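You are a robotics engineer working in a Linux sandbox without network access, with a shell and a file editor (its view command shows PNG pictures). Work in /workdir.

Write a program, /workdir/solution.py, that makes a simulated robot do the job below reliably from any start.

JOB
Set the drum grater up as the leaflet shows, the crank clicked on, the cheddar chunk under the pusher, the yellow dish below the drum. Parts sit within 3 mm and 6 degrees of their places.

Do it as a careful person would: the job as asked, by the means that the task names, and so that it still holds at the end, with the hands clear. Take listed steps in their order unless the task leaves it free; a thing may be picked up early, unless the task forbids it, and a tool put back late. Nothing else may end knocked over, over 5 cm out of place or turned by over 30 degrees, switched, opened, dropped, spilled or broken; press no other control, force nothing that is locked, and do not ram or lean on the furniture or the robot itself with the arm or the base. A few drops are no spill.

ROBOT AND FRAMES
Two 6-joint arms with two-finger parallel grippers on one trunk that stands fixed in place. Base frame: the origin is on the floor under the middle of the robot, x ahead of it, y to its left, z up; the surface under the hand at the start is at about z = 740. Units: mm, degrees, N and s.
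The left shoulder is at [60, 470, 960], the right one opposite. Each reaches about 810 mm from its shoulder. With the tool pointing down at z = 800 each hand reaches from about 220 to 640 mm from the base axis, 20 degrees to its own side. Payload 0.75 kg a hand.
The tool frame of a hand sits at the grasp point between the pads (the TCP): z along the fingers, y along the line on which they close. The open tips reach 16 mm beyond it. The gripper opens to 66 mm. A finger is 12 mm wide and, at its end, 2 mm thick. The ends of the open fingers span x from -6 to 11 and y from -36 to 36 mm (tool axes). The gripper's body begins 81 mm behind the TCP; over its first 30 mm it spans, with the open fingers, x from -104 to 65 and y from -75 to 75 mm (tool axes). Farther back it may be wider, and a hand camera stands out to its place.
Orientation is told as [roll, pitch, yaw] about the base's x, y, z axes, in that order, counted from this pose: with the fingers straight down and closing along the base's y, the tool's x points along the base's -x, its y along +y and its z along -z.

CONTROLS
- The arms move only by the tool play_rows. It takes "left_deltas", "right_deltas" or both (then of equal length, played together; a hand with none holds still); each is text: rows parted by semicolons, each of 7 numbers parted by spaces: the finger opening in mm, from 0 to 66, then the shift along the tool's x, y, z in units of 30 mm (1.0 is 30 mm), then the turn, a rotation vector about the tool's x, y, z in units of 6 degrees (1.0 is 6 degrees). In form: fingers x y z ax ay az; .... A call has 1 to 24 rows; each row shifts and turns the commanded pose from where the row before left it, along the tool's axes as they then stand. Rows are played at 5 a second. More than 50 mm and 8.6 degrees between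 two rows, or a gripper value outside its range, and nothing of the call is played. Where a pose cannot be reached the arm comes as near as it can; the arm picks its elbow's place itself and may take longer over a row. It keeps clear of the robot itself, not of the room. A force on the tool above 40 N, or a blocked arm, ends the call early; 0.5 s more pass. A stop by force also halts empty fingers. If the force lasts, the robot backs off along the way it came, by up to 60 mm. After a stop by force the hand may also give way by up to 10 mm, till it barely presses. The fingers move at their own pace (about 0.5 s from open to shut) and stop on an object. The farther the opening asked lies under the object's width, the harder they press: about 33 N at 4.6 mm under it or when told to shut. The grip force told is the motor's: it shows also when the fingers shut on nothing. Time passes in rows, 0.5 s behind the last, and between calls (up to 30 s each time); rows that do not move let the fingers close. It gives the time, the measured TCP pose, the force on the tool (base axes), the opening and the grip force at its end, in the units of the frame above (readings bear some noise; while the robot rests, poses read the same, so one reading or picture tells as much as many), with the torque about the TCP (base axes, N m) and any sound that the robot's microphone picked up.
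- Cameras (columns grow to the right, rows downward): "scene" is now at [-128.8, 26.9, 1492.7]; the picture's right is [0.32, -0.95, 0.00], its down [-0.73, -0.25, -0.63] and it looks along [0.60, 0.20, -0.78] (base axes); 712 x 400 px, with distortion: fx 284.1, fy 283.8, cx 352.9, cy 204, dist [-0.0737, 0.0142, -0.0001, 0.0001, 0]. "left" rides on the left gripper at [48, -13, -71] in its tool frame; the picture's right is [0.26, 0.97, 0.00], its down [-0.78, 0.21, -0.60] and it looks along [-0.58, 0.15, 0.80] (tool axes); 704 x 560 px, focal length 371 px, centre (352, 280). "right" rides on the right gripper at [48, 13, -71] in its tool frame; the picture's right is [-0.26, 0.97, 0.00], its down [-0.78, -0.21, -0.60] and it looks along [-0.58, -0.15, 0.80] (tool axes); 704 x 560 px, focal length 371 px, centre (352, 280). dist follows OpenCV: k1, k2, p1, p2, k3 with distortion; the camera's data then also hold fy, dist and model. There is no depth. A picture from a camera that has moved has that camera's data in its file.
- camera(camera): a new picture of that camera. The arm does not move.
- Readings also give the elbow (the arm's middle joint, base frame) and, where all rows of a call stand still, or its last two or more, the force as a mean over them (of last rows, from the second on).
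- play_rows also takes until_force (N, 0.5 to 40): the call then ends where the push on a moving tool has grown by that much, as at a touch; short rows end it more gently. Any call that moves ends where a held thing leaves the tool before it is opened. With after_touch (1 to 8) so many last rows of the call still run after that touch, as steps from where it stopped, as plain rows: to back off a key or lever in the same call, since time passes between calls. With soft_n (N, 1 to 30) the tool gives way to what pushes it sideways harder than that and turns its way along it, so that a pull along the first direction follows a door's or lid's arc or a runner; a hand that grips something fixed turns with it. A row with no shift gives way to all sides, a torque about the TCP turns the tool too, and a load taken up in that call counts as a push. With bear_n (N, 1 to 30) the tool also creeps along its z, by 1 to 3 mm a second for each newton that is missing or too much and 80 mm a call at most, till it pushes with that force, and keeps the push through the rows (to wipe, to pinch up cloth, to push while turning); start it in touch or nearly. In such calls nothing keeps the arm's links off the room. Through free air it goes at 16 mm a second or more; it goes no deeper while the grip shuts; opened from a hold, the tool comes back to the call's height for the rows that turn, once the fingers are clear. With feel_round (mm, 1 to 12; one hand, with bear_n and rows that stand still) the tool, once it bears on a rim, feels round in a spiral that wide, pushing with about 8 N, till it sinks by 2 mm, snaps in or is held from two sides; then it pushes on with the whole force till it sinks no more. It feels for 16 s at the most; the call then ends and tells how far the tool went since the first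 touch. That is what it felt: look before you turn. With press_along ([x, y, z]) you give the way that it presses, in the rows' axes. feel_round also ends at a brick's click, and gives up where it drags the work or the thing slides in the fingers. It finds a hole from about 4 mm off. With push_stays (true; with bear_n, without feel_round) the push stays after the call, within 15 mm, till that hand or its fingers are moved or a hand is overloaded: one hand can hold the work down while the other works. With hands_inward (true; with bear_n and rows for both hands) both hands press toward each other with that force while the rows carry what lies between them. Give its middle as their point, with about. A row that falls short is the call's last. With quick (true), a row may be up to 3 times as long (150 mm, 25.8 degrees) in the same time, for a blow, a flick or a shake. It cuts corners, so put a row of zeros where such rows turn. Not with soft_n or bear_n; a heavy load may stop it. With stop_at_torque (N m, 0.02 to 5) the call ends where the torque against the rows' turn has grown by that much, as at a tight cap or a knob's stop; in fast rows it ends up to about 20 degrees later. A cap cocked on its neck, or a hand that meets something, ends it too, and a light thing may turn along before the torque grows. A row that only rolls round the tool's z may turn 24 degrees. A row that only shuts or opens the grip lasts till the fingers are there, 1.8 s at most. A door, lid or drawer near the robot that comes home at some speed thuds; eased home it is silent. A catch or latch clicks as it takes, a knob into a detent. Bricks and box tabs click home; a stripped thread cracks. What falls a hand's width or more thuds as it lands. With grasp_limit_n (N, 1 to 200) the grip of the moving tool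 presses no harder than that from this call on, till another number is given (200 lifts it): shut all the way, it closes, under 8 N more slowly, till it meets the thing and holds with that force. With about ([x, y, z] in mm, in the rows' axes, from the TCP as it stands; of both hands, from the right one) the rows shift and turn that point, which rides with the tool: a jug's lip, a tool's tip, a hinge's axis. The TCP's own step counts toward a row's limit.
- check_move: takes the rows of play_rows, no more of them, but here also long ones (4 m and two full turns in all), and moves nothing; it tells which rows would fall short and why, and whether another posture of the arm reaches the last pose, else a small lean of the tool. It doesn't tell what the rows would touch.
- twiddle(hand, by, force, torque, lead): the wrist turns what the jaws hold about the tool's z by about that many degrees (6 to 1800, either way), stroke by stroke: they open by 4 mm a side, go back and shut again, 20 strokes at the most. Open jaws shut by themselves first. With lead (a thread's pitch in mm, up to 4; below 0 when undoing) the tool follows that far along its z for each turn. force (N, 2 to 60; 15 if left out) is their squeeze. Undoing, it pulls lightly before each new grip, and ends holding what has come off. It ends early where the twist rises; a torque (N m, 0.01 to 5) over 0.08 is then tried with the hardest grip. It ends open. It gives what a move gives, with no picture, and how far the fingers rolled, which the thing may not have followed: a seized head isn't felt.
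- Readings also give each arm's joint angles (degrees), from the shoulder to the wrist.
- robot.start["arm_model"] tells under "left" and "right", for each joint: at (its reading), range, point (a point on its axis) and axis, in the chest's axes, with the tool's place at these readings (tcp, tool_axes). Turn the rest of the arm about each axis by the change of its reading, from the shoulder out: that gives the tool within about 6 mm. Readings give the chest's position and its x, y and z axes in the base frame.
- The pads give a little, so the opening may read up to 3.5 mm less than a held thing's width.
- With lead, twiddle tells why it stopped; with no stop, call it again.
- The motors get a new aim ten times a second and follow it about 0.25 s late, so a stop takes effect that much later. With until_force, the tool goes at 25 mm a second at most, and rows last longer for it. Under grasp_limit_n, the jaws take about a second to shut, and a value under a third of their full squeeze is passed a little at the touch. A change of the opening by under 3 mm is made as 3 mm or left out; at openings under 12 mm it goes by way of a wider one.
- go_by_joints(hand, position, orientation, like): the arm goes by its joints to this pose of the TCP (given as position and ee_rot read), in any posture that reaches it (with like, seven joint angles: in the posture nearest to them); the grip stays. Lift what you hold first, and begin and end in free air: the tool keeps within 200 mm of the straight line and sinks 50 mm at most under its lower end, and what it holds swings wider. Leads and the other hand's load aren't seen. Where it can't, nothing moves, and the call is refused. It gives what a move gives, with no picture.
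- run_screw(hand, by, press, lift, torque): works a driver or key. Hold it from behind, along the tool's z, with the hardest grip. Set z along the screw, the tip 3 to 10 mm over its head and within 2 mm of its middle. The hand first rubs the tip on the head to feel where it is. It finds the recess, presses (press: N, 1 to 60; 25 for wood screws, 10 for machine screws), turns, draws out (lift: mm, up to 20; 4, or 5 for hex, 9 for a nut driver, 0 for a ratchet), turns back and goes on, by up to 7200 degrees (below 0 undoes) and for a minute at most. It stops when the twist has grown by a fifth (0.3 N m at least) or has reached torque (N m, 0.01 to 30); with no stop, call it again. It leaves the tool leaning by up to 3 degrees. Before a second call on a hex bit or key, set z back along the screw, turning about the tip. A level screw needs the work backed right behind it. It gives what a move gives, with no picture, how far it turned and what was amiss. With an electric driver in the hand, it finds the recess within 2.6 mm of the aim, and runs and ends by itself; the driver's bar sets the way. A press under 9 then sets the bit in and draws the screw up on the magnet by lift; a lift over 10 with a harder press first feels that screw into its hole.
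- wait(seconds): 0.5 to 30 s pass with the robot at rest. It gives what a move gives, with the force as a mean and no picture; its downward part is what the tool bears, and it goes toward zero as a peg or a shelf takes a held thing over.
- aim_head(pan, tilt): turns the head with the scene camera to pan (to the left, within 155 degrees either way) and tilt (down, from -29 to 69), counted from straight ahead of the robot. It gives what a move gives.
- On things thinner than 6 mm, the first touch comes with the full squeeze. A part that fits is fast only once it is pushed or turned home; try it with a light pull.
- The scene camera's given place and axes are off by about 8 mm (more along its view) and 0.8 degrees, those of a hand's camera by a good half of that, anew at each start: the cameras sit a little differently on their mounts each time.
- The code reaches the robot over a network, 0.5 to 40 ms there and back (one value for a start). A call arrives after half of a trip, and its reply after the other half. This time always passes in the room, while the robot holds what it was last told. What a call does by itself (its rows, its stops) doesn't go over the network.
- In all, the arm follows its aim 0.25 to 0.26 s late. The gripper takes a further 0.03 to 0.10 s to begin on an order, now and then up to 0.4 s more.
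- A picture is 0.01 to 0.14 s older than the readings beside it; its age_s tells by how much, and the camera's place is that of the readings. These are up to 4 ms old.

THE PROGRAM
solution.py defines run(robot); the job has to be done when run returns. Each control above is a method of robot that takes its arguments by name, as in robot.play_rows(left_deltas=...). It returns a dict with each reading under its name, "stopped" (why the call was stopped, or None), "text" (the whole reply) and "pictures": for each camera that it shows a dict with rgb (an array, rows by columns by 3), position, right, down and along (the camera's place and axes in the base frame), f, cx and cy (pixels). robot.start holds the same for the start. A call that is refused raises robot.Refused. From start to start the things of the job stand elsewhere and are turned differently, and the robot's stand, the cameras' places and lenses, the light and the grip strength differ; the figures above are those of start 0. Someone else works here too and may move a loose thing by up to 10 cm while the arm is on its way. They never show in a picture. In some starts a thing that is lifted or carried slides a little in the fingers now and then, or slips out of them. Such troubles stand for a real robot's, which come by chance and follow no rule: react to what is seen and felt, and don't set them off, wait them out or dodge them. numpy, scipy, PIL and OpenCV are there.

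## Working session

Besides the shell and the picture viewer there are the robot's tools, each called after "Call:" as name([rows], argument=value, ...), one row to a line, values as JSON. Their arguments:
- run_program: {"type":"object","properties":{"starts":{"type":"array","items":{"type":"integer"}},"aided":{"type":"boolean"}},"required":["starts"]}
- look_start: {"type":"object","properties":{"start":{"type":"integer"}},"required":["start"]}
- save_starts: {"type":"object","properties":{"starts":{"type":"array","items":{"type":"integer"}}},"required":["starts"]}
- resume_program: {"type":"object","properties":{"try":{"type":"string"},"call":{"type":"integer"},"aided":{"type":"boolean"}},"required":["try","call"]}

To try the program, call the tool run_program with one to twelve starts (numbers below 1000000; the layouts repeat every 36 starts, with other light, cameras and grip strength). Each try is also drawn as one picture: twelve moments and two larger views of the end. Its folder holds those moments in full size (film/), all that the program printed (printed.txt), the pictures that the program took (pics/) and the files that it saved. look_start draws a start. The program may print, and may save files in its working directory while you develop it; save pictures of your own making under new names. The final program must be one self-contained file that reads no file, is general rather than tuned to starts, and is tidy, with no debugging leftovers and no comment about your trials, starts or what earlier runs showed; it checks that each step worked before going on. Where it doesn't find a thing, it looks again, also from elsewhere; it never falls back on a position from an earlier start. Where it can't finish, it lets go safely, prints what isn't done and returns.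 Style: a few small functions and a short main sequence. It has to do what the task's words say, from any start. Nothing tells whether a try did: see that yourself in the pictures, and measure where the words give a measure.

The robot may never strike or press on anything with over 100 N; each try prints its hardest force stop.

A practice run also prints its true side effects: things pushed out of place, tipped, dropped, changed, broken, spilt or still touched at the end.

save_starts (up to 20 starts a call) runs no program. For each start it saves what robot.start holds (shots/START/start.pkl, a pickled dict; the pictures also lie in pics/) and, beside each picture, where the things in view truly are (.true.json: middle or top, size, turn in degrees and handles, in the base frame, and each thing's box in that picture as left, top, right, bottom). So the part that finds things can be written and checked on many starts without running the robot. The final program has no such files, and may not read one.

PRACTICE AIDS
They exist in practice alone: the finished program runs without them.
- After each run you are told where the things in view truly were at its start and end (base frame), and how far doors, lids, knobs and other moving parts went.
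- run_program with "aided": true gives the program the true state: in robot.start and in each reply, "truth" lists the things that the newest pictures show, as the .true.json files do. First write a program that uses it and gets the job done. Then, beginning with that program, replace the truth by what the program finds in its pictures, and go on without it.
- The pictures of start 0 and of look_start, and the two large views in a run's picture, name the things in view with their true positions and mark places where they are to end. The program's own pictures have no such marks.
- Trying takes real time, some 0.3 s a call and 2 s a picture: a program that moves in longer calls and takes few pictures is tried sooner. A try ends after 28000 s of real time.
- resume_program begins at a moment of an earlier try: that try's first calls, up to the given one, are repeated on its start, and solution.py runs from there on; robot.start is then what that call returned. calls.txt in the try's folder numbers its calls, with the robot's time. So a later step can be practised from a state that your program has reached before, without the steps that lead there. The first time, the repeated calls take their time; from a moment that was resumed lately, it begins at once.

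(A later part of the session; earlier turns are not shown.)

```bash
cd /workdir && cat src/d_belief.py src/e_vision.py src/f_world.py
```

```text
# --------------------------------------------------------------------------------------------------------------- belief

@dataclass
class Frame:
    parent: str
    slot: slice
    rest: np.ndarray
    error: np.ndarray = field(default_factory=lambda: np.eye(4))


class Belief:
    """A tree of frames that hang from the room, with one covariance over the errors of all of them."""

    def __init__(self):
        self.frames, self.cov = {}, np.zeros((0, 0))

    def put(self, name, parent, pose, sigma):
        """Sets a frame afresh, independent of all others."""
        if name in self.frames:
            slot = self.frames[name].slot
        else:
            slot = slice(len(self.cov), len(self.cov) + 6)
            self.cov = np.pad(self.cov, (0, 6))
        self.frames[name] = Frame(parent, slot, pose)
        self.cov[slot], self.cov[:, slot] = 0, 0
        self.loosen(name, sigma)

    def loosen(self, name, sigma, axes_of=None):
        """Adds uncertainty to a frame, along its own axes or those of the pose axes_of."""
        slot = self.frames[name].slot
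        carry = np.eye(6) if axes_of is None else adjoint(inv(self.pose(name)) @ axes_of)
        self.cov[slot, slot] += carry @ np.diag(np.square(sigma)) @ carry.T

    def fade(self, name, keep, sigma):
        """Forgets part of a frame's error."""
        frame = self.frames[name]
        frame.error = se3(keep * log6(frame.error))
        self.cov[frame.slot] *= keep
        self.cov[:, frame.slot] *= keep
        self.loosen(name, np.multiply(sigma, np.sqrt(1 - keep ** 2)))

    def move(self, name, step):
        """Moves a frame by a step along its own axes."""
        frame, carry = self.frames[name], adjoint(inv(step))
        frame.rest, frame.error = frame.rest @ frame.error @ step, np.eye(4)
        self.cov[frame.slot] = carry @ self.cov[frame.slot]
        self.cov[:, frame.slot] = self.cov[:, frame.slot] @ carry.T

    def chain(self, name):
        """A frame's pose in the room, and how its twist depends on the errors."""
        pose, jacobian = np.eye(4), np.zeros((6, len(self.cov)))
        while name != "room":
            frame = self.frames[name]
            jacobian[:, frame.slot] = adjoint(inv(pose))
            pose, name = frame.rest @ frame.error @ pose, frame.parent
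        return pose, jacobian

    def pose(self, name, seen_from="room"):
        if seen_from != "room":
            return inv(self.pose(seen_from)) @ self.pose(name)
        frame = self.frames.get(name)
        return np.eye(4) if name == "room" else self.pose(frame.parent) @ frame.rest @ frame.error

    def relative(self, name, seen_from):
        """Pose of one frame in another, with its jacobian and covariance."""
        (pose, jacobian), (origin, origin_jacobian) = self.chain(name), self.chain(seen_from)
        jacobian = jacobian - adjoint(inv(pose) @ origin) @ origin_jacobian
        return inv(origin) @ pose, jacobian, jacobian @ self.cov @ jacobian.T

    def attach(self, name, parent):
        """Hangs a frame from another parent, leaving it where it is."""
        pose, jacobian, _ = self.relative(name, parent)
        slot = self.frames[name].slot
        self.cov[slot] = jacobian @ self.cov
        self.cov[:, slot] = self.cov @ jacobian.T
        self.frames[name] = Frame(parent, slot, pose)

    def fuse(self, jacobian, before, twist, after):
        """Takes in that a relative pose, with covariance before, has been found to be off by twist, with covariance after."""
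        gain = solve(before, jacobian @ self.cov).T
        self.cov -= gain @ (before - after) @ gain.T
        self.cov = (self.cov + self.cov.T) / 2
        for frame, step in zip(self.frames.values(), se3((gain @ twist).reshape(-1, 6))):
            frame.error = frame.error @ step

    def hold_to(self, name, seen_from, pose, sigma, axes_of=None):
        """Takes in that a frame lies at this pose in another, to within sigma along its own axes or those of axes_of."""
        now, jacobian, cov = self.relative(name, seen_from)
        carry = np.eye(6) if axes_of is None else adjoint(inv(self.pose(name)) @ axes_of)
        before = cov + carry @ np.diag(np.square(sigma)) @ carry.T
        self.fuse(jacobian, before, log6(inv(now) @ pose), 0 * before)


# --------------------------------------------------------------------------------------------------------------- vision

DIRECTIONS = 8


def edge_layers(normals):
    return np.rint(np.arctan2(normals[..., 1], normals[..., 0]) * DIRECTIONS / np.pi).astype(int) % DIRECTIONS


class Picture:
    """A picture without distortion, and what stood between its camera and the parts."""

    def __init__(self, camera, shot, joints, gaps):
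        self.camera, self.joints, self.gaps = camera, joints, gaps
        rgb, self.f, self.centre = shot["rgb"], shot["f"], np.array([shot["cx"], shot["cy"]]) - 0.5
        if "dist" in shot:
            lens = np.array([[self.f, 0, self.centre[0]], [0, shot["fy"], self.centre[1]], [0, 0, 1]])
            self.f, self.centre = 1.5 * self.f, 1.5 * self.centre
            ideal = np.array([[self.f, 0, self.centre[0]], [0, self.f, self.centre[1]], [0, 0, 1]])
            size = (rgb.shape[1] * 3 // 2, rgb.shape[0] * 3 // 2)
            maps = cv2.initUndistortRectifyMap(lens, np.array(shot["dist"]), None, ideal, size, cv2.CV_32FC1)
            rgb = cv2.remap(rgb, *maps, cv2.INTER_CUBIC)
        self.rgb, self.size = rgb, np.array(rgb.shape[1::-1])

    @cached_property
    def tones(self):
        """Brightness and two colour differences, all logarithmic."""
        logs = np.log(cv2.GaussianBlur(self.rgb.astype(np.float32), (0, 0), 0.7) + 25)
        return cv2.transform(logs, np.array([[1 / 3, 1 / 3, 1 / 3], [1, 0, -1], [-0.58, 1.16, -0.58]]))

    @cached_property
    def edge_maps(self):
        """How clearly an edge of each direction passes near each pixel, with a narrow and a wide tolerance."""
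        gx, gy = (cv2.Sobel(self.tones, cv2.CV_32F, *order, scale=1 / 8) for order in ((1, 0), (0, 1)))
        xx, xy, yy = (cv2.transform(a * b, np.ones((1, 3))) for a, b in ((gx, gx), (gx, gy), (gy, gy)))
        angles = np.arange(DIRECTIONS) * np.pi / DIRECTIONS
        slopes = [np.sqrt(np.abs(xx * c * c + 2 * xy * c * s + yy * s * s))
                  for c, s in zip(np.cos(angles).tolist(), np.sin(angles).tolist())]
        edges = [np.maximum(slope - 1.5 * slopes[k - DIRECTIONS // 2] - 0.008, 0) for k, slope in enumerate(slopes)]
        edges = [edge / (edge + 0.02) for edge in edges]
        return [np.array([cv2.GaussianBlur(cv2.dilate(edge, np.ones((size, size))), (0, 0), blur) for edge in edges])
                for size, blur in ((1, 1), (5, 2.5))]

    def project(self, points):
        return points[..., :2] / np.maximum(points[..., 2:], 5) * self.f + self.centre

    def covers(self, points):
        pixels = self.project(points)
        return (points[..., 2] > 20) & (pixels > 4).all(-1) & (pixels < self.size - 5).all(-1)

    def edge_pixels(self, view, points, directions):
        """Where edge points fall in the picture, and the edges' normals there."""
        pixels = self.project(placed(view, points))
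        along = unit(self.project(placed(view, points + 0.1 * directions)) - pixels)
        return pixels, along[..., ::-1] * [-1, 1]

    def index(self, layers, pixels):
        """Where pixels lie in a flattened stack of maps of the picture's size."""
        return np.clip(np.rint(pixels), 0, self.size - 1).astype(int) @ [1, self.size[0]] + layers * self.size.prod()

    def read(self, maps, layers, pixels):
        return maps.reshape(-1, *maps.shape[3:])[self.index(layers, pixels)]

    def edge_support(self, views, points, directions, wide):
        pixels, normals = self.edge_pixels(views, points, directions)
        return self.read(self.edge_maps[wide], edge_layers(normals), pixels)

    def nearest_edges(self, pixels, normals, reach):
        """Offset along each normal to the edge that suits best, and how clear that edge is."""
        steps = np.arange(-np.ceil(reach) - 1.5, np.ceil(reach) + 1.6, 0.5)
        lines = pixels[:, None] + normals[:, None] * steps[:, None]
        beside = (normals[:, ::-1] * [-1.5, 1.5])[:, None]
        tones = sum(cv2.remap(self.tones, (lines + k * beside).astype(np.float32), None, cv2.INTER_LINEAR,
                              borderMode=cv2.BORDER_REPLICATE) for k in (-1, 0, 1)) / 3
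        slope = norm(tones[:, 3:] - tones[:, :-3], axis=2)
        before, here, after, offsets = slope[:, :-2], slope[:, 1:-1], slope[:, 2:], steps[2:-3] + 0.25
        merit = (here > before) * (here >= after) * here / (here + 0.06) * np.exp(-2 * (offsets / reach) ** 2)
        best = np.arange(len(pixels)), merit.argmax(1)
        nudge = 0.25 * (before - after)[best] / np.minimum((before - 2 * here + after)[best], -1e-6)
        return offsets[best[1]] + np.clip(nudge, -0.5, 0.5), np.clip((here[best] - 0.02) / 0.06, 0, 1) * (merit[best] > 0)


def behind_faces(points, faces):
    """Which points lie behind any of the triangles, all in the camera's frame."""
    normals = np.cross(faces[:, 1] - faces[:, 0], faces[:, 2] - faces[:, 0])
    depths = (normals * faces[:, 0]).sum(1)
    faces, normals, depths = (a[depths < 0].astype(np.float32) for a in (faces, normals, depths))
    nearer = (points - unit(points)).astype(np.float32)
    covered = nearer @ normals.T < depths
    for k in range(3):
        covered &= nearer @ np.cross(faces[:, k - 1], faces[:, k]).T <= 0
    return covered.any(1)


def behind_balls(points, centres, radii):
    along = unit(points) @ centres.T
    return ((along > 0) & (along < norm(points, axis=1)[:, None]) & ((centres ** 2).sum(1) - along ** 2 < radii ** 2)).any(1)


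def outline(shape, view, count, creases=True):
    """About count points on the edges that a camera sees of a shape at the pose view, and the edges' directions."""
    ends, faces, crease = shape.edges
    front = (shape.normals * (inv(view)[:3, 3] - shape.faces[:, 0])).sum(1) > 0
    ends = ends[(front[faces].sum(1) == 1) | (creases & crease & front[faces].any(1))]
    rays = unit(placed(view, ends))
    lengths = norm(rays[:, 1] - rays[:, 0], axis=1) + 1e-9
    marks = (np.arange(count) + 0.5) / count * lengths.sum()
    index = np.searchsorted(lengths.cumsum(), marks)
    spans = ends[index, 1] - ends[index, 0]
    points = ends[index, 1] - spans * ((lengths.cumsum()[index] - marks) / lengths[index])[:, None]
    seen = ~behind_faces(placed(view, points), placed(view, shape.faces))
    return points[seen], unit(spans[seen])


def pixel_jacobian(picture, view, points, normals):
    """How far edge points move along their normals with a twist of their shape."""
    seen = placed(view, points)
    pull = np.c_[normals, -(normals * seen[:, :2]).sum(1) / seen[:, 2]] * picture.f / seen[:, 2:] @ view[:3, :3]
    return np.c_[pull, np.radians(np.cross(points, pull))]


def search_twist(score, cov, count=1500):
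    """The twist with the best score among those that the covariance allows, by ever narrower sampling."""
    root, mean, spread = np.linalg.cholesky(cov), np.zeros(6), 1.3 * np.eye(6)
    for stage in range(7):
        draws = mean + RANDOM.standard_normal((count if stage == 0 else 400, 6)) @ spread.T
        merit = 60 * score(se3(draws @ root.T), stage < 4) - 0.5 * (draws ** 2).sum(1)
        best = draws[np.argsort(-merit)[:20]]
        mean = best[:1 if stage < 2 else 5].mean(0)
        spread = np.linalg.cholesky(0.7 * np.cov(best.T) + 0.05 * spread @ spread.T)
    return root @ mean


def fit_edges(picture, view, points, directions, cov, twist):
    """Refines a twist till the edge points lie on edges; gives it, its covariance and the share of points that do."""
    scale = picture.f / np.median(placed(view, points)[:, 2])
    slack = np.hypot(0.45, 0.22 * scale)
    for reach in (3 + 3 * slack, 2 + 2 * slack, 1.5 + 1.5 * slack):
        now = view @ se3(twist)
        pixels, normals = picture.edge_pixels(now, points, directions)
        offsets, clarity = picture.nearest_edges(pixels, normals, reach)
        jacobian, step = pixel_jacobian(picture, now, points, normals), np.zeros(6)
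        for _ in range(4):
            misses = offsets - jacobian @ step
            weighted = jacobian.T * clarity / (1 + (misses / (0.3 * reach)) ** 2) / (slack ** 2 * max(len(points) / 14, 4))
            after = inv(weighted @ jacobian + inv(cov))
            step = after @ (weighted @ offsets - solve(cov, twist))
        twist = twist + step
    return twist, after, np.mean(np.sqrt(clarity) * (np.abs(offsets - jacobian @ step) < 1.8 * slack))


# ---------------------------------------------------------------------------------------------------------------- world

WOBBLE = np.array([0.35, 0.35, 0.35, 0.12, 0.12, 0.12])
MODEL_ERROR = np.diag(np.square([0.12, 0.12, 0.12, 0.2, 0.2, 0.2]))
PADS = shift(3, 0, 8)
UP = np.array([0, 0, 40.0])
ON_TABLE = np.array([1e3, 1e3, 0.2, 0.2, 0.2, 1e3])


class World(Belief):
    """The belief about the arms, the cameras and the parts, and how pictures correct it.

    Fixtures are points on all other things; till these have been seen, a lid over the table stands in for them.
    """

    def __init__(self):
        super().__init__()
        self.joints, self.gaps, self.parts, self.margins, self.failed_grasps = {}, {}, [], None, []
        self.fixtures = np.r_[grid(np.arange(220, 680, 15), np.arange(-500, 700, 15), TABLE + 125),
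                              grid(680, np.arange(-500, 700, 15), TABLE + np.arange(0, 280, 15))]
        self.put("scene camera", "room", np.eye(4), [5, 5, 9, 0.6, 0.6, 0.6])
        for side in SIDES:
            self.put(f"{side} 0", "room", SHOULDERS[side], [4, 4, 4, 0.4, 0.4, 0.4])
            for joint, sigma in enumerate((0.5, 0.6, 0.7, 2.7, 2.7, 2.7)):
                self.put(f"{side} {joint + 1}", f"{side} {joint}", np.eye(4), sigma * JOINT_AXES[joint])
            self.put(side, f"{side} 6", FLANGE, WOBBLE)
            self.put(f"{side} camera", side, MOUNTS[side], [3, 3, 5.5, 0.3, 0.3, 0.3])

    def set_arms(self, joints, gaps):
        for side, q in joints.items():
            travel = norm(q - self.joints.get(side, q))
            self.fade(side, np.exp(-travel / 12), WOBBLE)
            for joint, step in enumerate(joint_steps(q)):
                self.frames[f"{side} {joint + 1}"].rest = step
        self.joints, self.gaps = {**self.joints, **joints}, {**self.gaps, **gaps}

    def replay(self, pictures):
        """Goes through earlier pictures with the arms set as they then were."""
        now = self.joints, self.gaps
        for picture in pictures:
            self.set_arms(picture.joints, picture.gaps)
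            yield picture
        self.set_arms(*now)

    def offsets(self, side):
        """True joint angles less their readings."""
        return (log6(np.array([self.frames[f"{side} {joint + 1}"].error for joint in range(6)])) * JOINT_AXES).sum(1)

    def joints_for(self, side, tool):
        """What the joints read when the tool truly is at this pose."""
        return inverse(inv(self.pose(f"{side} 0")) @ tool @ inv(self.frames[side].error)) - self.offsets(side)

    def tool_at(self, side, q):
        return self.pose(f"{side} 0") @ forward(q + self.offsets(side)) @ self.frames[side].error

    def balls(self, side, q=None, gap=None):
        q, gap = self.joints[side] if q is None else q, self.gaps[side] if gap is None else gap
        return placed(self.pose(f"{side} 0"), arm_balls(q + self.offsets(side), gap))

    def held_by(self, side):
        return next((name for name in self.parts if self.frames[name].parent == side), None)

    def add_part(self, name, pose, sigma):
        self.put(name, "room", pose, sigma)
        self.parts = [part for part in SHAPES if part in self.parts or part == name]

    def forget(self, name):
        """Drops a part, and those that sat on it, from what is known."""
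        self.parts = [part for part in self.parts if part not in self.borne_by(name)]

    def adopt(self, trial):
        vars(self).update(vars(trial))

    def borne_by(self, name):
        """A part and all that sit on it."""
        return [name] + [part for child in self.parts if self.frames[child].parent == name for part in self.borne_by(child)]

    @property
    def loose(self):
        return [name for name in SEATS if name in self.parts and self.frames[name].parent == "room"]

    @property
    def undone(self):
        return [name for name in SEATS if not self.sits(name)]

    def nearest_seat(self, name):
        """A part's seat, in the one of its like turns that the part is nearest to; the drum may have any turn."""
        seat, now = SEATS[name], self.pose(name, SEATS[name].host)
        poses = seat.pose @ turn(z=np.arange(0, 360, 0.5)) if name == "drum" else seat_poses(name, seat)
        return replace(seat, pose=poses[apart(now, poses)[1].argmin()])

    def sits(self, name):
        seat = SEATS[name]
        if name not in self.parts or self.frames[name].parent != seat.host:
            return False
        offset = (self.pose(name, seat.host) - seat.pose)[:3, 3]
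        return name == "crank" or (abs(offset @ seat.out) < seat.slack[0] and norm(offset) < seat.slack[1])

    def way_out(self, name):
        """The shift that frees a part from the table or from its seat."""
        if self.frames[name].parent == "room":
            return UP * (name != "base")
        seat = SEATS[name]
        return self.pose(seat.host)[:3, :3] @ seat.out * (seat.depth + 15)

    def points(self, name, count):
        return placed(self.pose(name), SHAPES[name].surface[0][:count])

    def sight(self, side, points):
        return unit(points.mean(0) - self.pose(f"{side} camera")[:3, 3])

    def tool_for(self, side, pose):
        """Where a tool is when the part that it holds is at this pose."""
        return pose @ self.pose(side, self.held_by(side))

    def take(self, name, side, grasp):
        """The shut fingers have centred the part between their pads."""
        pads = self.pose(side) @ PADS
        self.attach(name, side)
        self.loosen(name, [0.7, 3, 0.7, 2, 1.5, 2], pads)
        self.hold_to(name, side, inv(grasp.pose), [1e3, 0.4, 1e3, 1, 1e3, 1], pads)
        pivot = shift(*pads[:3, 3])
        local = self.pose("room", name) @ pivot
        self.move(name, local @ turn(z=0.7 * grasp.skew) @ inv(local))
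        self.loosen(name, [0, 0, 0, 0, 0, 0.45 * grasp.skew], pivot)

    def seat(self, name, seat):
        self.put(name, seat.host, seat.pose, seat.play)

    def shake(self):
        """Allows for what a hand's work on the grater may have shifted."""
        self.loosen("base", [0.7, 0.7, 0, 0, 0, 0.4])
        for name in self.parts:
            if self.frames[name].parent in SHAPES:
                self.fade(name, 0.6, SEATS[name].play)

    def middle(self, name):
        """A frame with the room's axes in a part's middle."""
        return shift(*placed(self.pose(name), SHAPES[name].centre[None])[0])

    def set_down(self, name, within=np.inf):
        """The part has been left on the table, where it may have shifted a little."""
        self.attach(name, "room")
        self.loosen(name, [2, 2, 2, 2, 2, 2], self.middle(name))
        self.stand(name, within)

    def stand(self, name, within=np.inf):
        """Takes in that a part lies in its nearest rest, unless it is not within so many mm and degrees of that."""
        pose, shape = self.pose(name), SHAPES[name]
        ups = (rests_of(name)[:, None] @ SYMMETRIES[name])[..., 2, :3].reshape(-1, 3)
        up = pose[:3, :3] @ ups[np.argmax(ups @ pose[2, :3])]
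        if name == "drum" and abs(pose[2, 2]) < 0.7:
            up = unit([0, 0, 1] - pose[2, 2] * pose[:3, 2])
        centre = self.middle(name)
        level = centre @ turn(*np.degrees(np.cross(up, [0, 0, 1]))) @ inv(centre) @ pose
        level[2, 3] += TABLE - placed(level, shape.corners)[:, 2].min()
        if max(apart(pose, level)) < within:
            self.hold_to(name, "room", level, ON_TABLE * (4 if name == "crank" else 1), centre)

    def unhidden(self, points, camera, but=None, eye=None):
        """Which points, given in the camera's frame, nothing hides from it; eye is its pose if that is to be another."""
        room = inv(self.pose(camera) if eye is None else eye)
        faces, hidden, bulky = [], np.zeros(len(points), bool), BALL_RADII > 12
        for side in SIDES:
            own = camera.startswith(side)
            faces.append(placed(self.pose(side, camera) if own else room @ self.pose(side), fingers(self.gaps[side], 1.5).faces))
            if not own:
                hidden |= behind_balls(points, placed(room, self.balls(side)[bulky]), BALL_RADII[bulky] + 6)
        for name in self.parts:
            shape, view = SHAPES[name], room @ self.pose(name)
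            in_line = norm(np.cross(unit(points), placed(view, shape.centre[None])), axis=1) < shape.radius
            if name not in (but, "chute") and in_line.any():
                faces.append(placed(view, shape.faces))
        return ~hidden & ~behind_faces(points, np.concatenate(faces))

    def edges_in(self, picture, name, view, count):
        """Points on the edges that a picture should show of a part at the pose view; of one in its seat, few will do."""
        points, directions = outline(SHAPES[name], view, count * (6 if self.frames[name].parent in SHAPES else 1))
        seen = placed(view, points)
        keep = np.flatnonzero(picture.covers(seen) & self.unhidden(seen, picture.camera, name))
        if len(keep) and np.ptp(picture.project(seen[keep]), axis=0).max() < 20:
            keep = keep[:0]
        return points[keep], directions[keep]

    def track(self, name, picture, least=0.4):
        """Fits a part to a picture and learns from a good fit; gives the fit's quality, or None if little of it shows."""
        view, jacobian, cov = self.relative(name, picture.camera)
        cov, twist = cov + MODEL_ERROR, np.zeros(6)
        points, directions = self.edges_in(picture, name, view, 160)
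        if len(points) < 30:
            return None
        points, directions = (values[::len(points) // 160 + 1] for values in (points, directions))
        pull = pixel_jacobian(picture, view, points, picture.edge_pixels(view, points, directions)[1])
        if np.mean((pull @ cov * pull).sum(1)) > 2 ** 2:
            twist = search_twist(lambda steps, wide: picture.edge_support(view @ steps, points, directions, wide).mean(1), cov)
        points, directions = self.edges_in(picture, name, view @ se3(twist), 400)
        if len(points) < 70:
            return None
        twist, after, quality = fit_edges(picture, view, points, directions, cov, twist)
        if quality >= least:
            self.fuse(jacobian, cov, twist, after)
        return quality

    def read_turn(self, name, pictures):
        """Turns a part to the one of its look-alike poses whose edges the pictures show best; gives the lead it has."""
        turns, votes = LOOKALIKES[name], 0
        for picture in self.replay(pictures):
            views = self.pose(name, picture.camera) @ turns
            seen = [self.edges_in(picture, name, view, 600) for view in views]
            votes += np.array([(picture.edge_support(view, *edges, False) - 0.25).sum() for view, edges in zip(views, seen)])
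        self.move(name, turns[votes.argmax()])
        self.loosen(name, [0.5, 0.5, 1, 0, 0, 3])
        return votes.max() - np.median(votes)

    def calibrate_mount(self, side, picture):
        """Learns where a hand's camera sits from the outline of the fingers."""
        view, jacobian, cov = self.relative(side, picture.camera)
        cov = cov + np.diag(np.square([0.5, 0.5, 0.5, 0.3, 0.3, 0.3]))
        points, directions = outline(fingers(self.gaps[side]), view, 700, creases=False)
        keep = (points[:, 2] > -42) & picture.covers(placed(view, points))
        points, directions = points[keep], directions[keep]
        black = cv2.erode(picture.rgb.max(2), np.ones((9, 9)))[None] < 70

        def score(steps, wide):
            support = picture.edge_support(view @ steps, points[::3], directions[::3], wide)
            return (support * picture.read(black, 0, picture.project(placed(view @ steps, points[::3])))).mean(1)

        twist, after, quality = fit_edges(picture, view, points, directions, cov, search_twist(score, cov, 8000))
        if quality > 0.3:
            self.fuse(jacobian, cov, twist, after)
        return quality
```

```bash
cd /workdir && cat src/h_plan.py src/i_rig.py src/j_survey.py
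```

```text
# ------------------------------------------------------------------------------------------------------------- planning

STANDOFF = 55
MIDDLE = np.array([360, 0, TABLE])
DECK_EDGE = np.array([182, 838])
BALL_ROOM = 1.2 * BALL_RADII + 1.5
STRAIN_ZONE = np.array([20, 20, 45, 90, 35, 30])


def other(side):
    return "right" if side == "left" else "left"


class Obstacles:
    """What an arm has to keep clear of: the things on the table, ghosts of parts where they will be, and the other arm.

    That arm counts where it is and at the tool poses in sweep.
    """
    CORNER, CELL, CELLS = np.array([160, -480, TABLE]), 8, np.array([84, 140, 48])

    def __init__(self, world, without=(), arm=None, sweep=(), ghosts=()):
        things = [*((name, world.pose(name)) for name in world.parts if name not in without), *ghosts]
        clouds = [placed(pose, SHAPES[name].surface[0]) for name, pose in things]
        self.tree = cKDTree(np.concatenate(clouds + [world.fixtures]), balanced_tree=False)
        empty = np.ones(self.CELLS, bool)
        empty[self.cells(self.tree.data)] = False
        self.rough = self.CELL * distance_transform_edt(empty)
        self.arm = [] if arm is None else world.balls(arm, world.joints_for(arm, np.array([world.pose(arm), *sweep])))

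    def cells(self, points):
        return tuple(np.moveaxis(np.clip(np.rint((points - self.CORNER) / self.CELL), 0, self.CELLS - 1).astype(int), -1, 0))

    def clearance(self, centres, radii):
        """Least free distance of each set of balls."""
        deck = norm(np.maximum(centres[..., ::2] - DECK_EDGE, 0), axis=-1)
        free = np.minimum(deck, centres[..., 2] - TABLE + 0.14 * radii)
        for balls in self.arm:
            free = np.minimum(free, (cdist(centres.reshape(-1, 3), balls) - BALL_ROOM - 10).min(1).reshape(free.shape))
        things = self.rough[self.cells(centres)]
        near = (things < np.minimum(radii + 16, 36)) & (np.minimum(free, things) - radii > -12).all(-1, keepdims=True)
        things[near] = self.tree.query(centres[near], eps=0.05)[0]
        return (np.minimum(free, things) - radii).min(-1)


def strain(q):
    """Cost of a posture, which grows toward the joint limits."""
    room = np.minimum(q - JOINT_LIMITS[0], JOINT_LIMITS[1] - q)
    return np.where(room.min(-1) < 6, np.inf, 3 * (np.maximum(1 - room / STRAIN_ZONE, 0) ** 2).sum(-1))


def spaced(corners, pace=1.0):
    """Postures along straight joint moves from corner to corner, a row apart, slower at both ends."""
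    dense = np.concatenate([np.linspace(a, b, 12)[:-1] for a, b in zip(corners, corners[1:])] + [corners[-1:]])
    tools = forward(dense)
    travel, swing = apart(tools[:-1], tools[1:])
    rows = np.r_[0, np.cumsum(np.max([travel / 30, swing / 6, np.abs(np.diff(dense, axis=0)).max(1) / 7], 0) / pace + 1e-6)]
    speeds = np.ones(int(rows[-1]) + 2)
    speeds[[0, -1]] = 0.5
    marks = speeds.cumsum() / speeds.sum() * rows[-1]
    return np.column_stack([np.interp(marks, rows, joint) for joint in dense.T])


def route(world, side, goal, gap):
    """Corners of a free way through joint space for an arm and what it holds."""
    start, load = world.joints[side], world.held_by(side)
    obstacles = Obstacles(world, [load], other(side))
    cargo = np.zeros((0, 3)) if load is None else placed(world.pose(load, side), SHAPES[load].surface[0][:80])
    radii = np.r_[BALL_ROOM, np.full(len(cargo), 5)]

    def free(q):
        return obstacles.clearance(np.concatenate([world.balls(side, q, gap), placed(world.tool_at(side, q), cargo)], -2), radii)

    def cost(corners):
        path = spaced(corners, 0.6)
        room, low = free(path), np.clip(TABLE + 150 - world.tool_at(side, path)[:, 2, 3], 0, 40) * (load is None)
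        least = np.interp(np.arange(len(path)), [3, 8], [tight[0], 0])
        if (room < np.minimum(least, np.interp(np.arange(len(path))[::-1], [3, 8], [tight[1], 0]))).any():
            return np.inf
        return len(room) + (np.maximum(25 - room, 0) ** 2 + low).sum() / 30

    def raised(q, height):
        return np.clip(world.joints_for(side, shift(z=height) @ world.tool_at(side, q)), *(JOINT_LIMITS + [[5], [-5]]))

    tight = np.minimum(free(np.array([start, goal])) - 1, 0)
    if tight[1] < -12:
        raise Stuck(f"no room for the {side} arm")
    ways = [[start, goal]] + [[start, raised((start + goal) / 2, height), goal] for height in (50, 120)]
    ways += [[start, raised(start, up), raised(goal, down), goal] for up in (1, 60, 140) for down in (1, 60, 140)]
    for scatter in (10, 20, 35):
        costs = [cost(np.array(way)) for way in ways]
        if min(costs) < np.inf:
            return np.array(ways[np.argmin(costs)])
        ways = [[start, *(raised(q + RANDOM.normal(0, scatter, 6) * [1, 1, 1, 2, 1, 2], 60) for q in (start, goal)), goal]
                for _ in range(60)]
    raise Stuck(f"no free way for the {side} arm")


def viewpoint(world, side, points, distance, unlike=(), sweep=()):
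    """A posture from which a hand's camera sees most of the points, across the lines of sight given in unlike."""
    count, target, camera = 6000, points.mean(0), f"{side} camera"
    bearing, roll = RANDOM.uniform(0, 360, (2, count))
    slant, reach = RANDOM.uniform(100, 170, count), distance * 2.4 ** RANDOM.uniform(0, 1, count)
    eyes = shift(*target) @ turn(z=bearing) @ turn(y=slant) @ shift(z=-reach) @ turn(z=roll) @ turn(x=-19)
    q = world.joints_for(side, eyes @ world.pose(side, camera))
    costs = strain(q) / 3 + 2 * reach / distance + norm(q - world.joints[side], axis=1) / 150
    costs += sum(2.5 * (unit(target - eyes[:, :3, 3]) @ sight) ** 2 for sight in unlike)
    order = np.argsort(costs)[:min(1200, np.isfinite(costs).sum())]
    order = order[Obstacles(world, (), other(side), sweep).clearance(world.balls(side, q[order]), BALL_ROOM) > 12][:40]
    if not len(order):
        raise Trouble(f"no viewpoint for the {side} camera")
    shown = [world.unhidden(placed(inv(eyes[k]), points), camera, eye=eyes[k]).mean() for k in order]
    return q[order[np.argmin(costs[order] - 3 * np.array(shown) / (max(shown) + 1e-6))]]


@dataclass
class Grasp:
    """Tool poses in a part's frame, each with the width between the pads, a cost and whether it will do for seating.

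    A grasp with a skew stands at that angle to the part's faces, and the part turns to suit the shutting fingers.
    """
    pose: np.ndarray
    width: np.ndarray
    cost: np.ndarray
    seats: np.ndarray
    skew: np.ndarray

    def __getitem__(self, index):
        return Grasp(*(values[index] for values in vars(self).values()))

    @property
    def opening(self):
        return np.minimum(self.width + 16 + 0.6 * np.abs(self.skew), OPEN)


def joined(grasps):
    return Grasp(*map(np.concatenate, zip(*(vars(some).values() for some in grasps))))


def approaches(pinches):
    """All ways to come at the pinches."""
    angles, flips = (values.ravel() for values in np.meshgrid(np.arange(0, 360, 15), [0, 180]))
    return joined(Grasp(pinch.frame @ turn(y=angles) @ turn(z=flips) @ shift(-3, 0, pinch.tip - 16),
                        *(np.full(len(angles), value) for value in (pinch.width, pinch.cost, pinch.seats, 0)))
                  for pinch in pinches)


def clear_of(name, grasps):
    """Those of the grasps that leave the open fingers clear of the part."""
    tree = cKDTree(SHAPES[name].surface[0])
    balls = placed(grasps.pose @ shift(z=-np.arange(0, 50, 6))[:, None], hand_balls(grasps.opening))
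    return grasps[(tree.query(balls)[0] - 1.1 * BALL_RADII[:balls.shape[-2]]).min((0, 2)) > 1.5]


@cache
def grasps_of(name):
    return clear_of(name, approaches(PINCHES[name]))


def stretched_grasps(name, pose):
    """Grasps for an arm that has to stretch: less deep, or swung about the vertical."""
    grasps = approaches(PINCHES[name])
    tools = pose @ grasps.pose
    upright = np.flatnonzero((np.abs(tools[:, 2, 1]) < 0.2) & (tools[:, 2, 2] < -0.2))
    index, skews, short = grid(upright, [-28, -14, 0, 14, 28], [0, 4]).T
    some, tools = grasps[index.astype(int)], tools[index.astype(int)]
    pads = shift(*(tools @ PADS)[:, :3, 3].T)
    swung = inv(pose) @ pads @ turn(z=skews) @ inv(pads) @ tools @ shift(z=-short)
    return clear_of(name, Grasp(swung, some.width, some.cost + np.abs(skews) / 7 + short / 2, skews > np.inf, skews))


def grasp_costs(world, obstacles, grasps, poses, lift=UP):
    """Cost for each hand, pose of a part and grasp, where the hand can come at the part and carry it off by lift."""
    tools = poses[:, None] @ grasps.pose
    costs = np.full((len(SIDES), *tools.shape[:2]), np.inf)
    level = np.nonzero(tools[..., 2, 2] < 0.1)
    tools = tools[level]
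    stations = np.array([tools, tools @ shift(z=-STANDOFF), shift(*lift) @ tools, tools @ shift(z=-15)])
    for side, side_costs in zip(SIDES, costs):
        q = world.joints_for(side, stations)
        effort = strain(q).max(0) + np.where(np.abs(q - q[0]).max((0, 2)) > 40, np.inf, 0)
        fine = np.isfinite(effort)
        where, room = tuple(index[fine] for index in level), np.full(fine.sum(), 50.0)
        for posture in q[:, fine]:
            free = room > 0
            balls = world.balls(side, posture[free], grasps.opening[where[1][free]])[:, :-5]
            room[free] = np.minimum(room[free], obstacles.clearance(balls, BALL_ROOM[:-5]))
        side_costs[where] = np.where(room > 0, effort[fine] + np.maximum(1 - room / 12, 0) ** 2, np.inf)
    return costs + grasps.cost / 2


def first_grasps(world, name, obstacles, held):
    """A part's grasps and their costs for each hand where it is; if it is held, by that grasp alone."""
    grasps, pose = grasps_of(name), world.pose(name)
    if held is None:
        costs = grasp_costs(world, obstacles, grasps, pose[None], world.way_out(name))[:, 0]
        if costs.min() > 3 and world.frames[name].parent == "room":
            grasps = joined([grasps, stretched_grasps(name, pose)])
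            costs = grasp_costs(world, obstacles, grasps, pose[None], world.way_out(name))[:, 0]
        for failed in (pose for part, pose in world.failed_grasps if part == name):
            distance, angle = apart((SYMMETRIES[name] @ failed)[:, None], grasps.pose)
            costs += 0.8 * ((distance < 10) & (angle < 20)).any(0)
        return grasps, costs
    side = world.frames[name].parent
    grasps = joined([replace(held, pose=world.pose(side, name))[None], grasps])
    costs = np.full((len(SIDES), len(grasps.cost)), np.inf)
    costs[list(SIDES).index(side), 0] = 0
    return grasps, costs


def stopovers(world, name, obstacles, count, place_costs):
    """Poses, spread over the cheapest places on the table, in which a part can be put down, and a cost for each."""
    shape = SHAPES[name]
    room = np.minimum(obstacles.rough[obstacles.cells(TOP[:, None] + np.outer([15, 50], [0, 0, 1]))].min(1), world.margins + 15)
    costs = place_costs + (70 - np.minimum(room, 70)) / 18
    spots = spread_out(TOP, np.where(room < 0.45 * shape.radius + 15, np.inf, costs), count, 50)
    rests = (rests_of(name)[:, None] @ SYMMETRIES[name][:1 if name == "drum" else None]).reshape(-1, 4, 4)
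    rests = rests[np.sort(np.unique(rests[:, 2, :3].round(1) + 0, axis=0, return_index=True)[1])]
    same = rests[:, 2, :3] @ world.pose(name)[2, :3] > 0.7
    turns = turn(z=np.arange(0, 360, 12 if name == "drum" else 24) + RANDOM.uniform(0, 24, (len(spots), 1)))
    poses = shift(*spots.T)[:, None, None] @ turns[:, :, None] @ rests
    points = placed(poses, shape.surface[0][:100])
    free = np.minimum(obstacles.rough[obstacles.cells(points)], world.margins[top_cells(points)] + 5).min(-1) > 18
    costs = np.where(same | (rests[:, 2, 2] > 0.99), 0, 3) + 0.07 * np.arange(len(spots))[:, None, None]
    return poses[free], np.broadcast_to(costs, free.shape)[free]


@dataclass
class Move:
    """One hand takes a part by a grasp and brings it to one of some poses."""
    side: str
    grasp: Grasp
    pose: np.ndarray
    index: int


def cheapest(costs, grasps, poses, name):
    """The move with the least of the costs, which are given for each hand, pose and grasp."""
    if np.isinf(costs.min(initial=np.inf)):
        raise Stuck(f"no way to take the {name} and bring it there")
    side, index, grasp = np.unravel_index(costs.argmin(), costs.shape)
    return Move(list(SIDES)[side], grasps[grasp], poses[index], index)


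def plan_transfer(world, name, goals, entry, goal_costs, held=None):
    """The first move of the cheapest series that brings a part to one of the goals, which come first among the poses."""
    around = Obstacles(world, [name])
    grasps, pick = first_grasps(world, name, around, held)
    direct = np.full((len(SIDES), len(goals), len(grasps.cost)), np.inf)
    direct[..., grasps.seats] = grasp_costs(world, around, grasps[grasps.seats], goals, entry) + goal_costs[..., None]
    if (pick + direct.min(1)).min() < direct.min() + 5:
        return cheapest(pick[:, None] + direct, grasps, goals, name)
    for spots, tries in ((10, 80), (24, 250)):
        luck = RANDOM.uniform(0, 3, len(grasps.cost))
        some = np.unique([np.argsort(cost + luck)[:tries] for cost in (pick.min(0), direct.min((0, 1)), grasps.cost)])
        stops, stop_costs = stopovers(world, name, around, spots, norm(TOP - MIDDLE, axis=1) / 110)
        at_stops, ends = grasp_costs(world, around, grasps[some], stops), direct[..., some]
        for _ in range(3):
            onward = (at_stops + ends.min(1)[:, None]).min((0, 2)) + stop_costs + 3
            ends = np.concatenate([direct[..., some], at_stops + onward[:, None]], 1)
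        costs = pick[:, None, some] + ends
        if costs.min() < np.inf or np.isinf(pick.min() + direct.min()):
            break
    return cheapest(costs, grasps[some], np.r_[goals, stops], name)


def plan_aside(world, name, ghosts, held=None):
    """The move that puts a part down away from the middle, clear of the ghosts, and in reach once these are real."""
    grasps, pick = first_grasps(world, name, Obstacles(world, [name]), held)
    some = np.argsort(pick.min(0) + RANDOM.uniform(0, 1, len(grasps.cost)))[:min(60, np.isfinite(pick).any(0).sum())]
    later = Obstacles(world, [name] * (held is not None), ghosts=ghosts)
    places = np.maximum(200 - norm(TOP - MIDDLE, axis=1), 0) / 50 + norm(TOP - world.pose(name)[:3, 3], axis=1) / 200
    for spots in (16, 60):
        stops, stop_costs = stopovers(world, name, later, spots, places + np.maximum(TOP[:, 0] - 560, 0) / 30)
        costs = pick[:, None, some] + grasp_costs(world, later, grasps[some], stops) + stop_costs[:, None]
        if costs.min(initial=np.inf) < np.inf:
            break
    return cheapest(costs, grasps[some], stops, name)


def plan_guide(world, name, grasps, ways, way_costs, arm=None):
    """The best hand, but for arm, and grasp to lead a part, without lifting it, through the poses of one of the ways."""
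    obstacles = Obstacles(world, world.borne_by(name) + [world.held_by(arm)], arm)
    costs = grasp_costs(world, obstacles, grasps, ways.reshape(-1, 4, 4), np.zeros(3))
    costs[[side == arm for side in SIDES]] = np.inf
    return cheapest(costs.reshape(len(SIDES), *ways.shape[:2], -1).max(2) + way_costs[:, None], grasps, ways[:, -1], name)


# ------------------------------------------------------------------------------------------------------------------ rig

FRICTION = np.array([0.3, 0.15, 0.42, 0.05, 0.08, 0.22])
LOAD_FRICTION = np.array([0, 0.48, 0, 0, 0, 0])
COMPLIANCE = np.array([0.45, 0.22, 0.25, 1.1, 0.46, 1.5]) / 1000
PARK = {side: np.array([-15 * sign, -5, 95, 0, 85, 0]) for side, sign in SIDES.items()}


class Arm:
    """Writes postures as rows whose commands lead each joint by its load and its friction."""

    def __init__(self, q):
        self.opening = OPEN
        self.rest_at(q)

    def rest_at(self, q, slack=False):
        self.goal, self.lead, self.aim = q, np.zeros(6), forward(q if slack else borne(q))

    def row(self, q, relax=False, load=0):
        """The row that leads to a posture, in which the joints are to bear some more torque."""
        self.lead = np.zeros(6) if relax else np.clip(self.lead + (q - self.goal) / 0.1, -1, 1)
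        friction = FRICTION + LOAD_FRICTION * np.abs(borne(q) - q)
        aim = forward(borne(q) + friction * self.lead + COMPLIANCE * load)
        step = log6(inv(self.aim) @ aim) / [30, 30, 30, 6, 6, 6]
        self.goal, self.aim = q, aim
        return " ".join(f"{value:.5f}" for value in (self.opening, *step))


class Rig:
    """The robot's controls, kept in step with the world."""

    def __init__(self, robot):
        self.robot, self.world, self.grasps, self.last_pinch, self.clicked = robot, World(), {}, [], False
        self.read(robot.start)
        self.arms = {side: Arm(self.world.joints[side]) for side in SIDES}

    def read(self, reply):
        joints = {}
        for side in SIDES:
            roll, pitch, yaw = reply[f"{side}_ee_rot"]
            tool = shift(*reply[f"{side}_position"]) @ turn(z=yaw) @ turn(y=pitch) @ turn(x=roll) @ turn(y=180)
            joints[side] = inverse(inv(SHOULDERS[side]) @ tool)
        self.world.set_arms(joints, {side: reply[f"{side}_finger_gap"] for side in SIDES})
        self.reply = reply
        self.clicked |= "snap" in reply["text"] or "click" in reply["text"]

    def held(self, name):
        """The grasp by which a part is held, or None."""
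        return self.grasps.get(self.world.frames[name].parent)

    def picture(self, camera, shot=None):
        shot = shot or self.robot.camera(camera=camera)["pictures"][camera]
        if camera == "scene":
            self.world.frames["scene camera"].rest = axes(shot["right"], shot["down"], shot["along"], shot["position"])
        self.newest = Picture(f"{camera} camera", shot, self.world.joints, self.world.gaps)
        return self.newest

    def play(self, rows, **options):
        """Plays rows for one or both arms."""
        for first in range(0, len(next(iter(rows.values()))), 24):
            texts = {f"{side}_deltas": ";".join(lines[first:first + 24]) for side, lines in rows.items()}
            try:
                self.read(self.robot.play_rows(**texts, **options))
                fault = self.reply["stopped"] or ("out of reach" in self.reply["text"] and "a pose is out of reach")
            except self.robot.Refused as refusal:
                fault = refusal
            if fault:
                for side in rows:
                    self.arms[side].rest_at(self.world.joints[side], slack=bool(self.reply["stopped"]))
                raise Trouble(fault)

    def follow(self, side, path, free=True):
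        """Goes along the postures and stops; in free air, what the arm then falls short is made up by the next move."""
        arm = self.arms[side]
        self.play({side: [arm.row(q) for q in (*path, path[-1], path[-1])] + [arm.row(path[-1], relax=True)]})
        if free:
            arm.rest_at(self.world.joints[side])

    def travel(self, side, goal):
        gap = self.world.gaps[side] if self.world.held_by(side) else max(self.world.gaps[side], self.arms[side].opening)
        self.follow(side, spaced(route(self.world, side, goal, gap)))

    def line(self, side, tool, step):
        """Postures on the straight way from where an arm is told to be to a tool pose."""
        start = self.world.tool_at(side, self.arms[side].goal)
        distance, angle = apart(start, tool)
        count = int(max(distance, 3 * angle) / step) + 1
        path = self.world.joints_for(side, between(start, tool, np.arange(1, count + 1) / count))
        if joint_room(path).min() < min(-3, joint_room(self.arms[side].goal) - 1):
            raise Trouble(f"the {side} arm cannot reach")
        return path

    def slide(self, side, tool, step=10, free=True):
        self.follow(side, self.line(side, tool, step), free)

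    def settle(self, side, tool, within=0.7, tries=5):
        """Slides to a tool pose and corrects till the readings are that near."""
        for _ in range(tries):
            distance, angle = apart(self.world.pose(side), tool)
            if max(distance, angle) < within:
                return
            self.slide(side, tool)

    def grip(self, side, opening, **options):
        arm = self.arms[side]
        arm.opening = opening
        self.play({side: [arm.row(arm.goal) for _ in range(2)]}, **options)


# --------------------------------------------------------------------------------------------------------------- survey

OVERVIEWS = {"left": [[-46, -22, 129, 13, 65, 29], [-42, 25, 75, 2, 36, 124], [7, -4, 111, -34, 47, -148]],
             "right": [[32, 0, 94, 0, 88, -54], [53, 34, 56, -15, 51, -140], [2, 0, 120, 69, 48, 95]]}


def park(rig, *sides):
    for side in sorted(sides, key=lambda side: -rig.world.pose(side)[1, 3] * SIDES[side]):
        if np.abs(rig.world.joints[side] - PARK[side]).max() > 5:
            rig.travel(side, PARK[side])


def clear_posture(world, side, q, scatter):
    """A posture well clear of everything, as near to q as may be after scattering it by so many degrees."""
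    spreads = np.linspace(scatter, scatter + 10, 200)[:, None] * [1, 0.7, 0.7, 2, 1.3, 4]
    options = q + spreads * RANDOM.standard_normal(spreads.shape)
    room = Obstacles(world, (), other(side)).clearance(world.balls(side, options, OPEN), BALL_ROOM)
    return options[np.argmax(np.minimum(room, 20) * (joint_room(options) > 8))]


def overview(rig, scatter):
    """Pictures of the whole table from the head and from above with both hands."""
    park(rig, *SIDES)
    rig.read(rig.robot.aim_head(pan=4 + RANDOM.uniform(-scatter, scatter), tilt=50))
    pictures = [rig.picture("scene")]
    for side, postures in OVERVIEWS.items():
        rig.arms[side].opening = OPEN
        for q in postures:
            rig.travel(side, clear_posture(rig.world, side, q, scatter))
            pictures.append(rig.picture(side))
        park(rig, side)
    return pictures


def survey(rig):
    """Finds all parts, looking again from other places for those that it misses."""
    for scatter in (0, 6, 9):
        missing = Survey(rig.world, overview(rig, scatter), 20 + 5 * scatter).find_parts()
        if not missing:
            return
    raise Trouble(f"cannot find the {' and the '.join(missing)}")
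```

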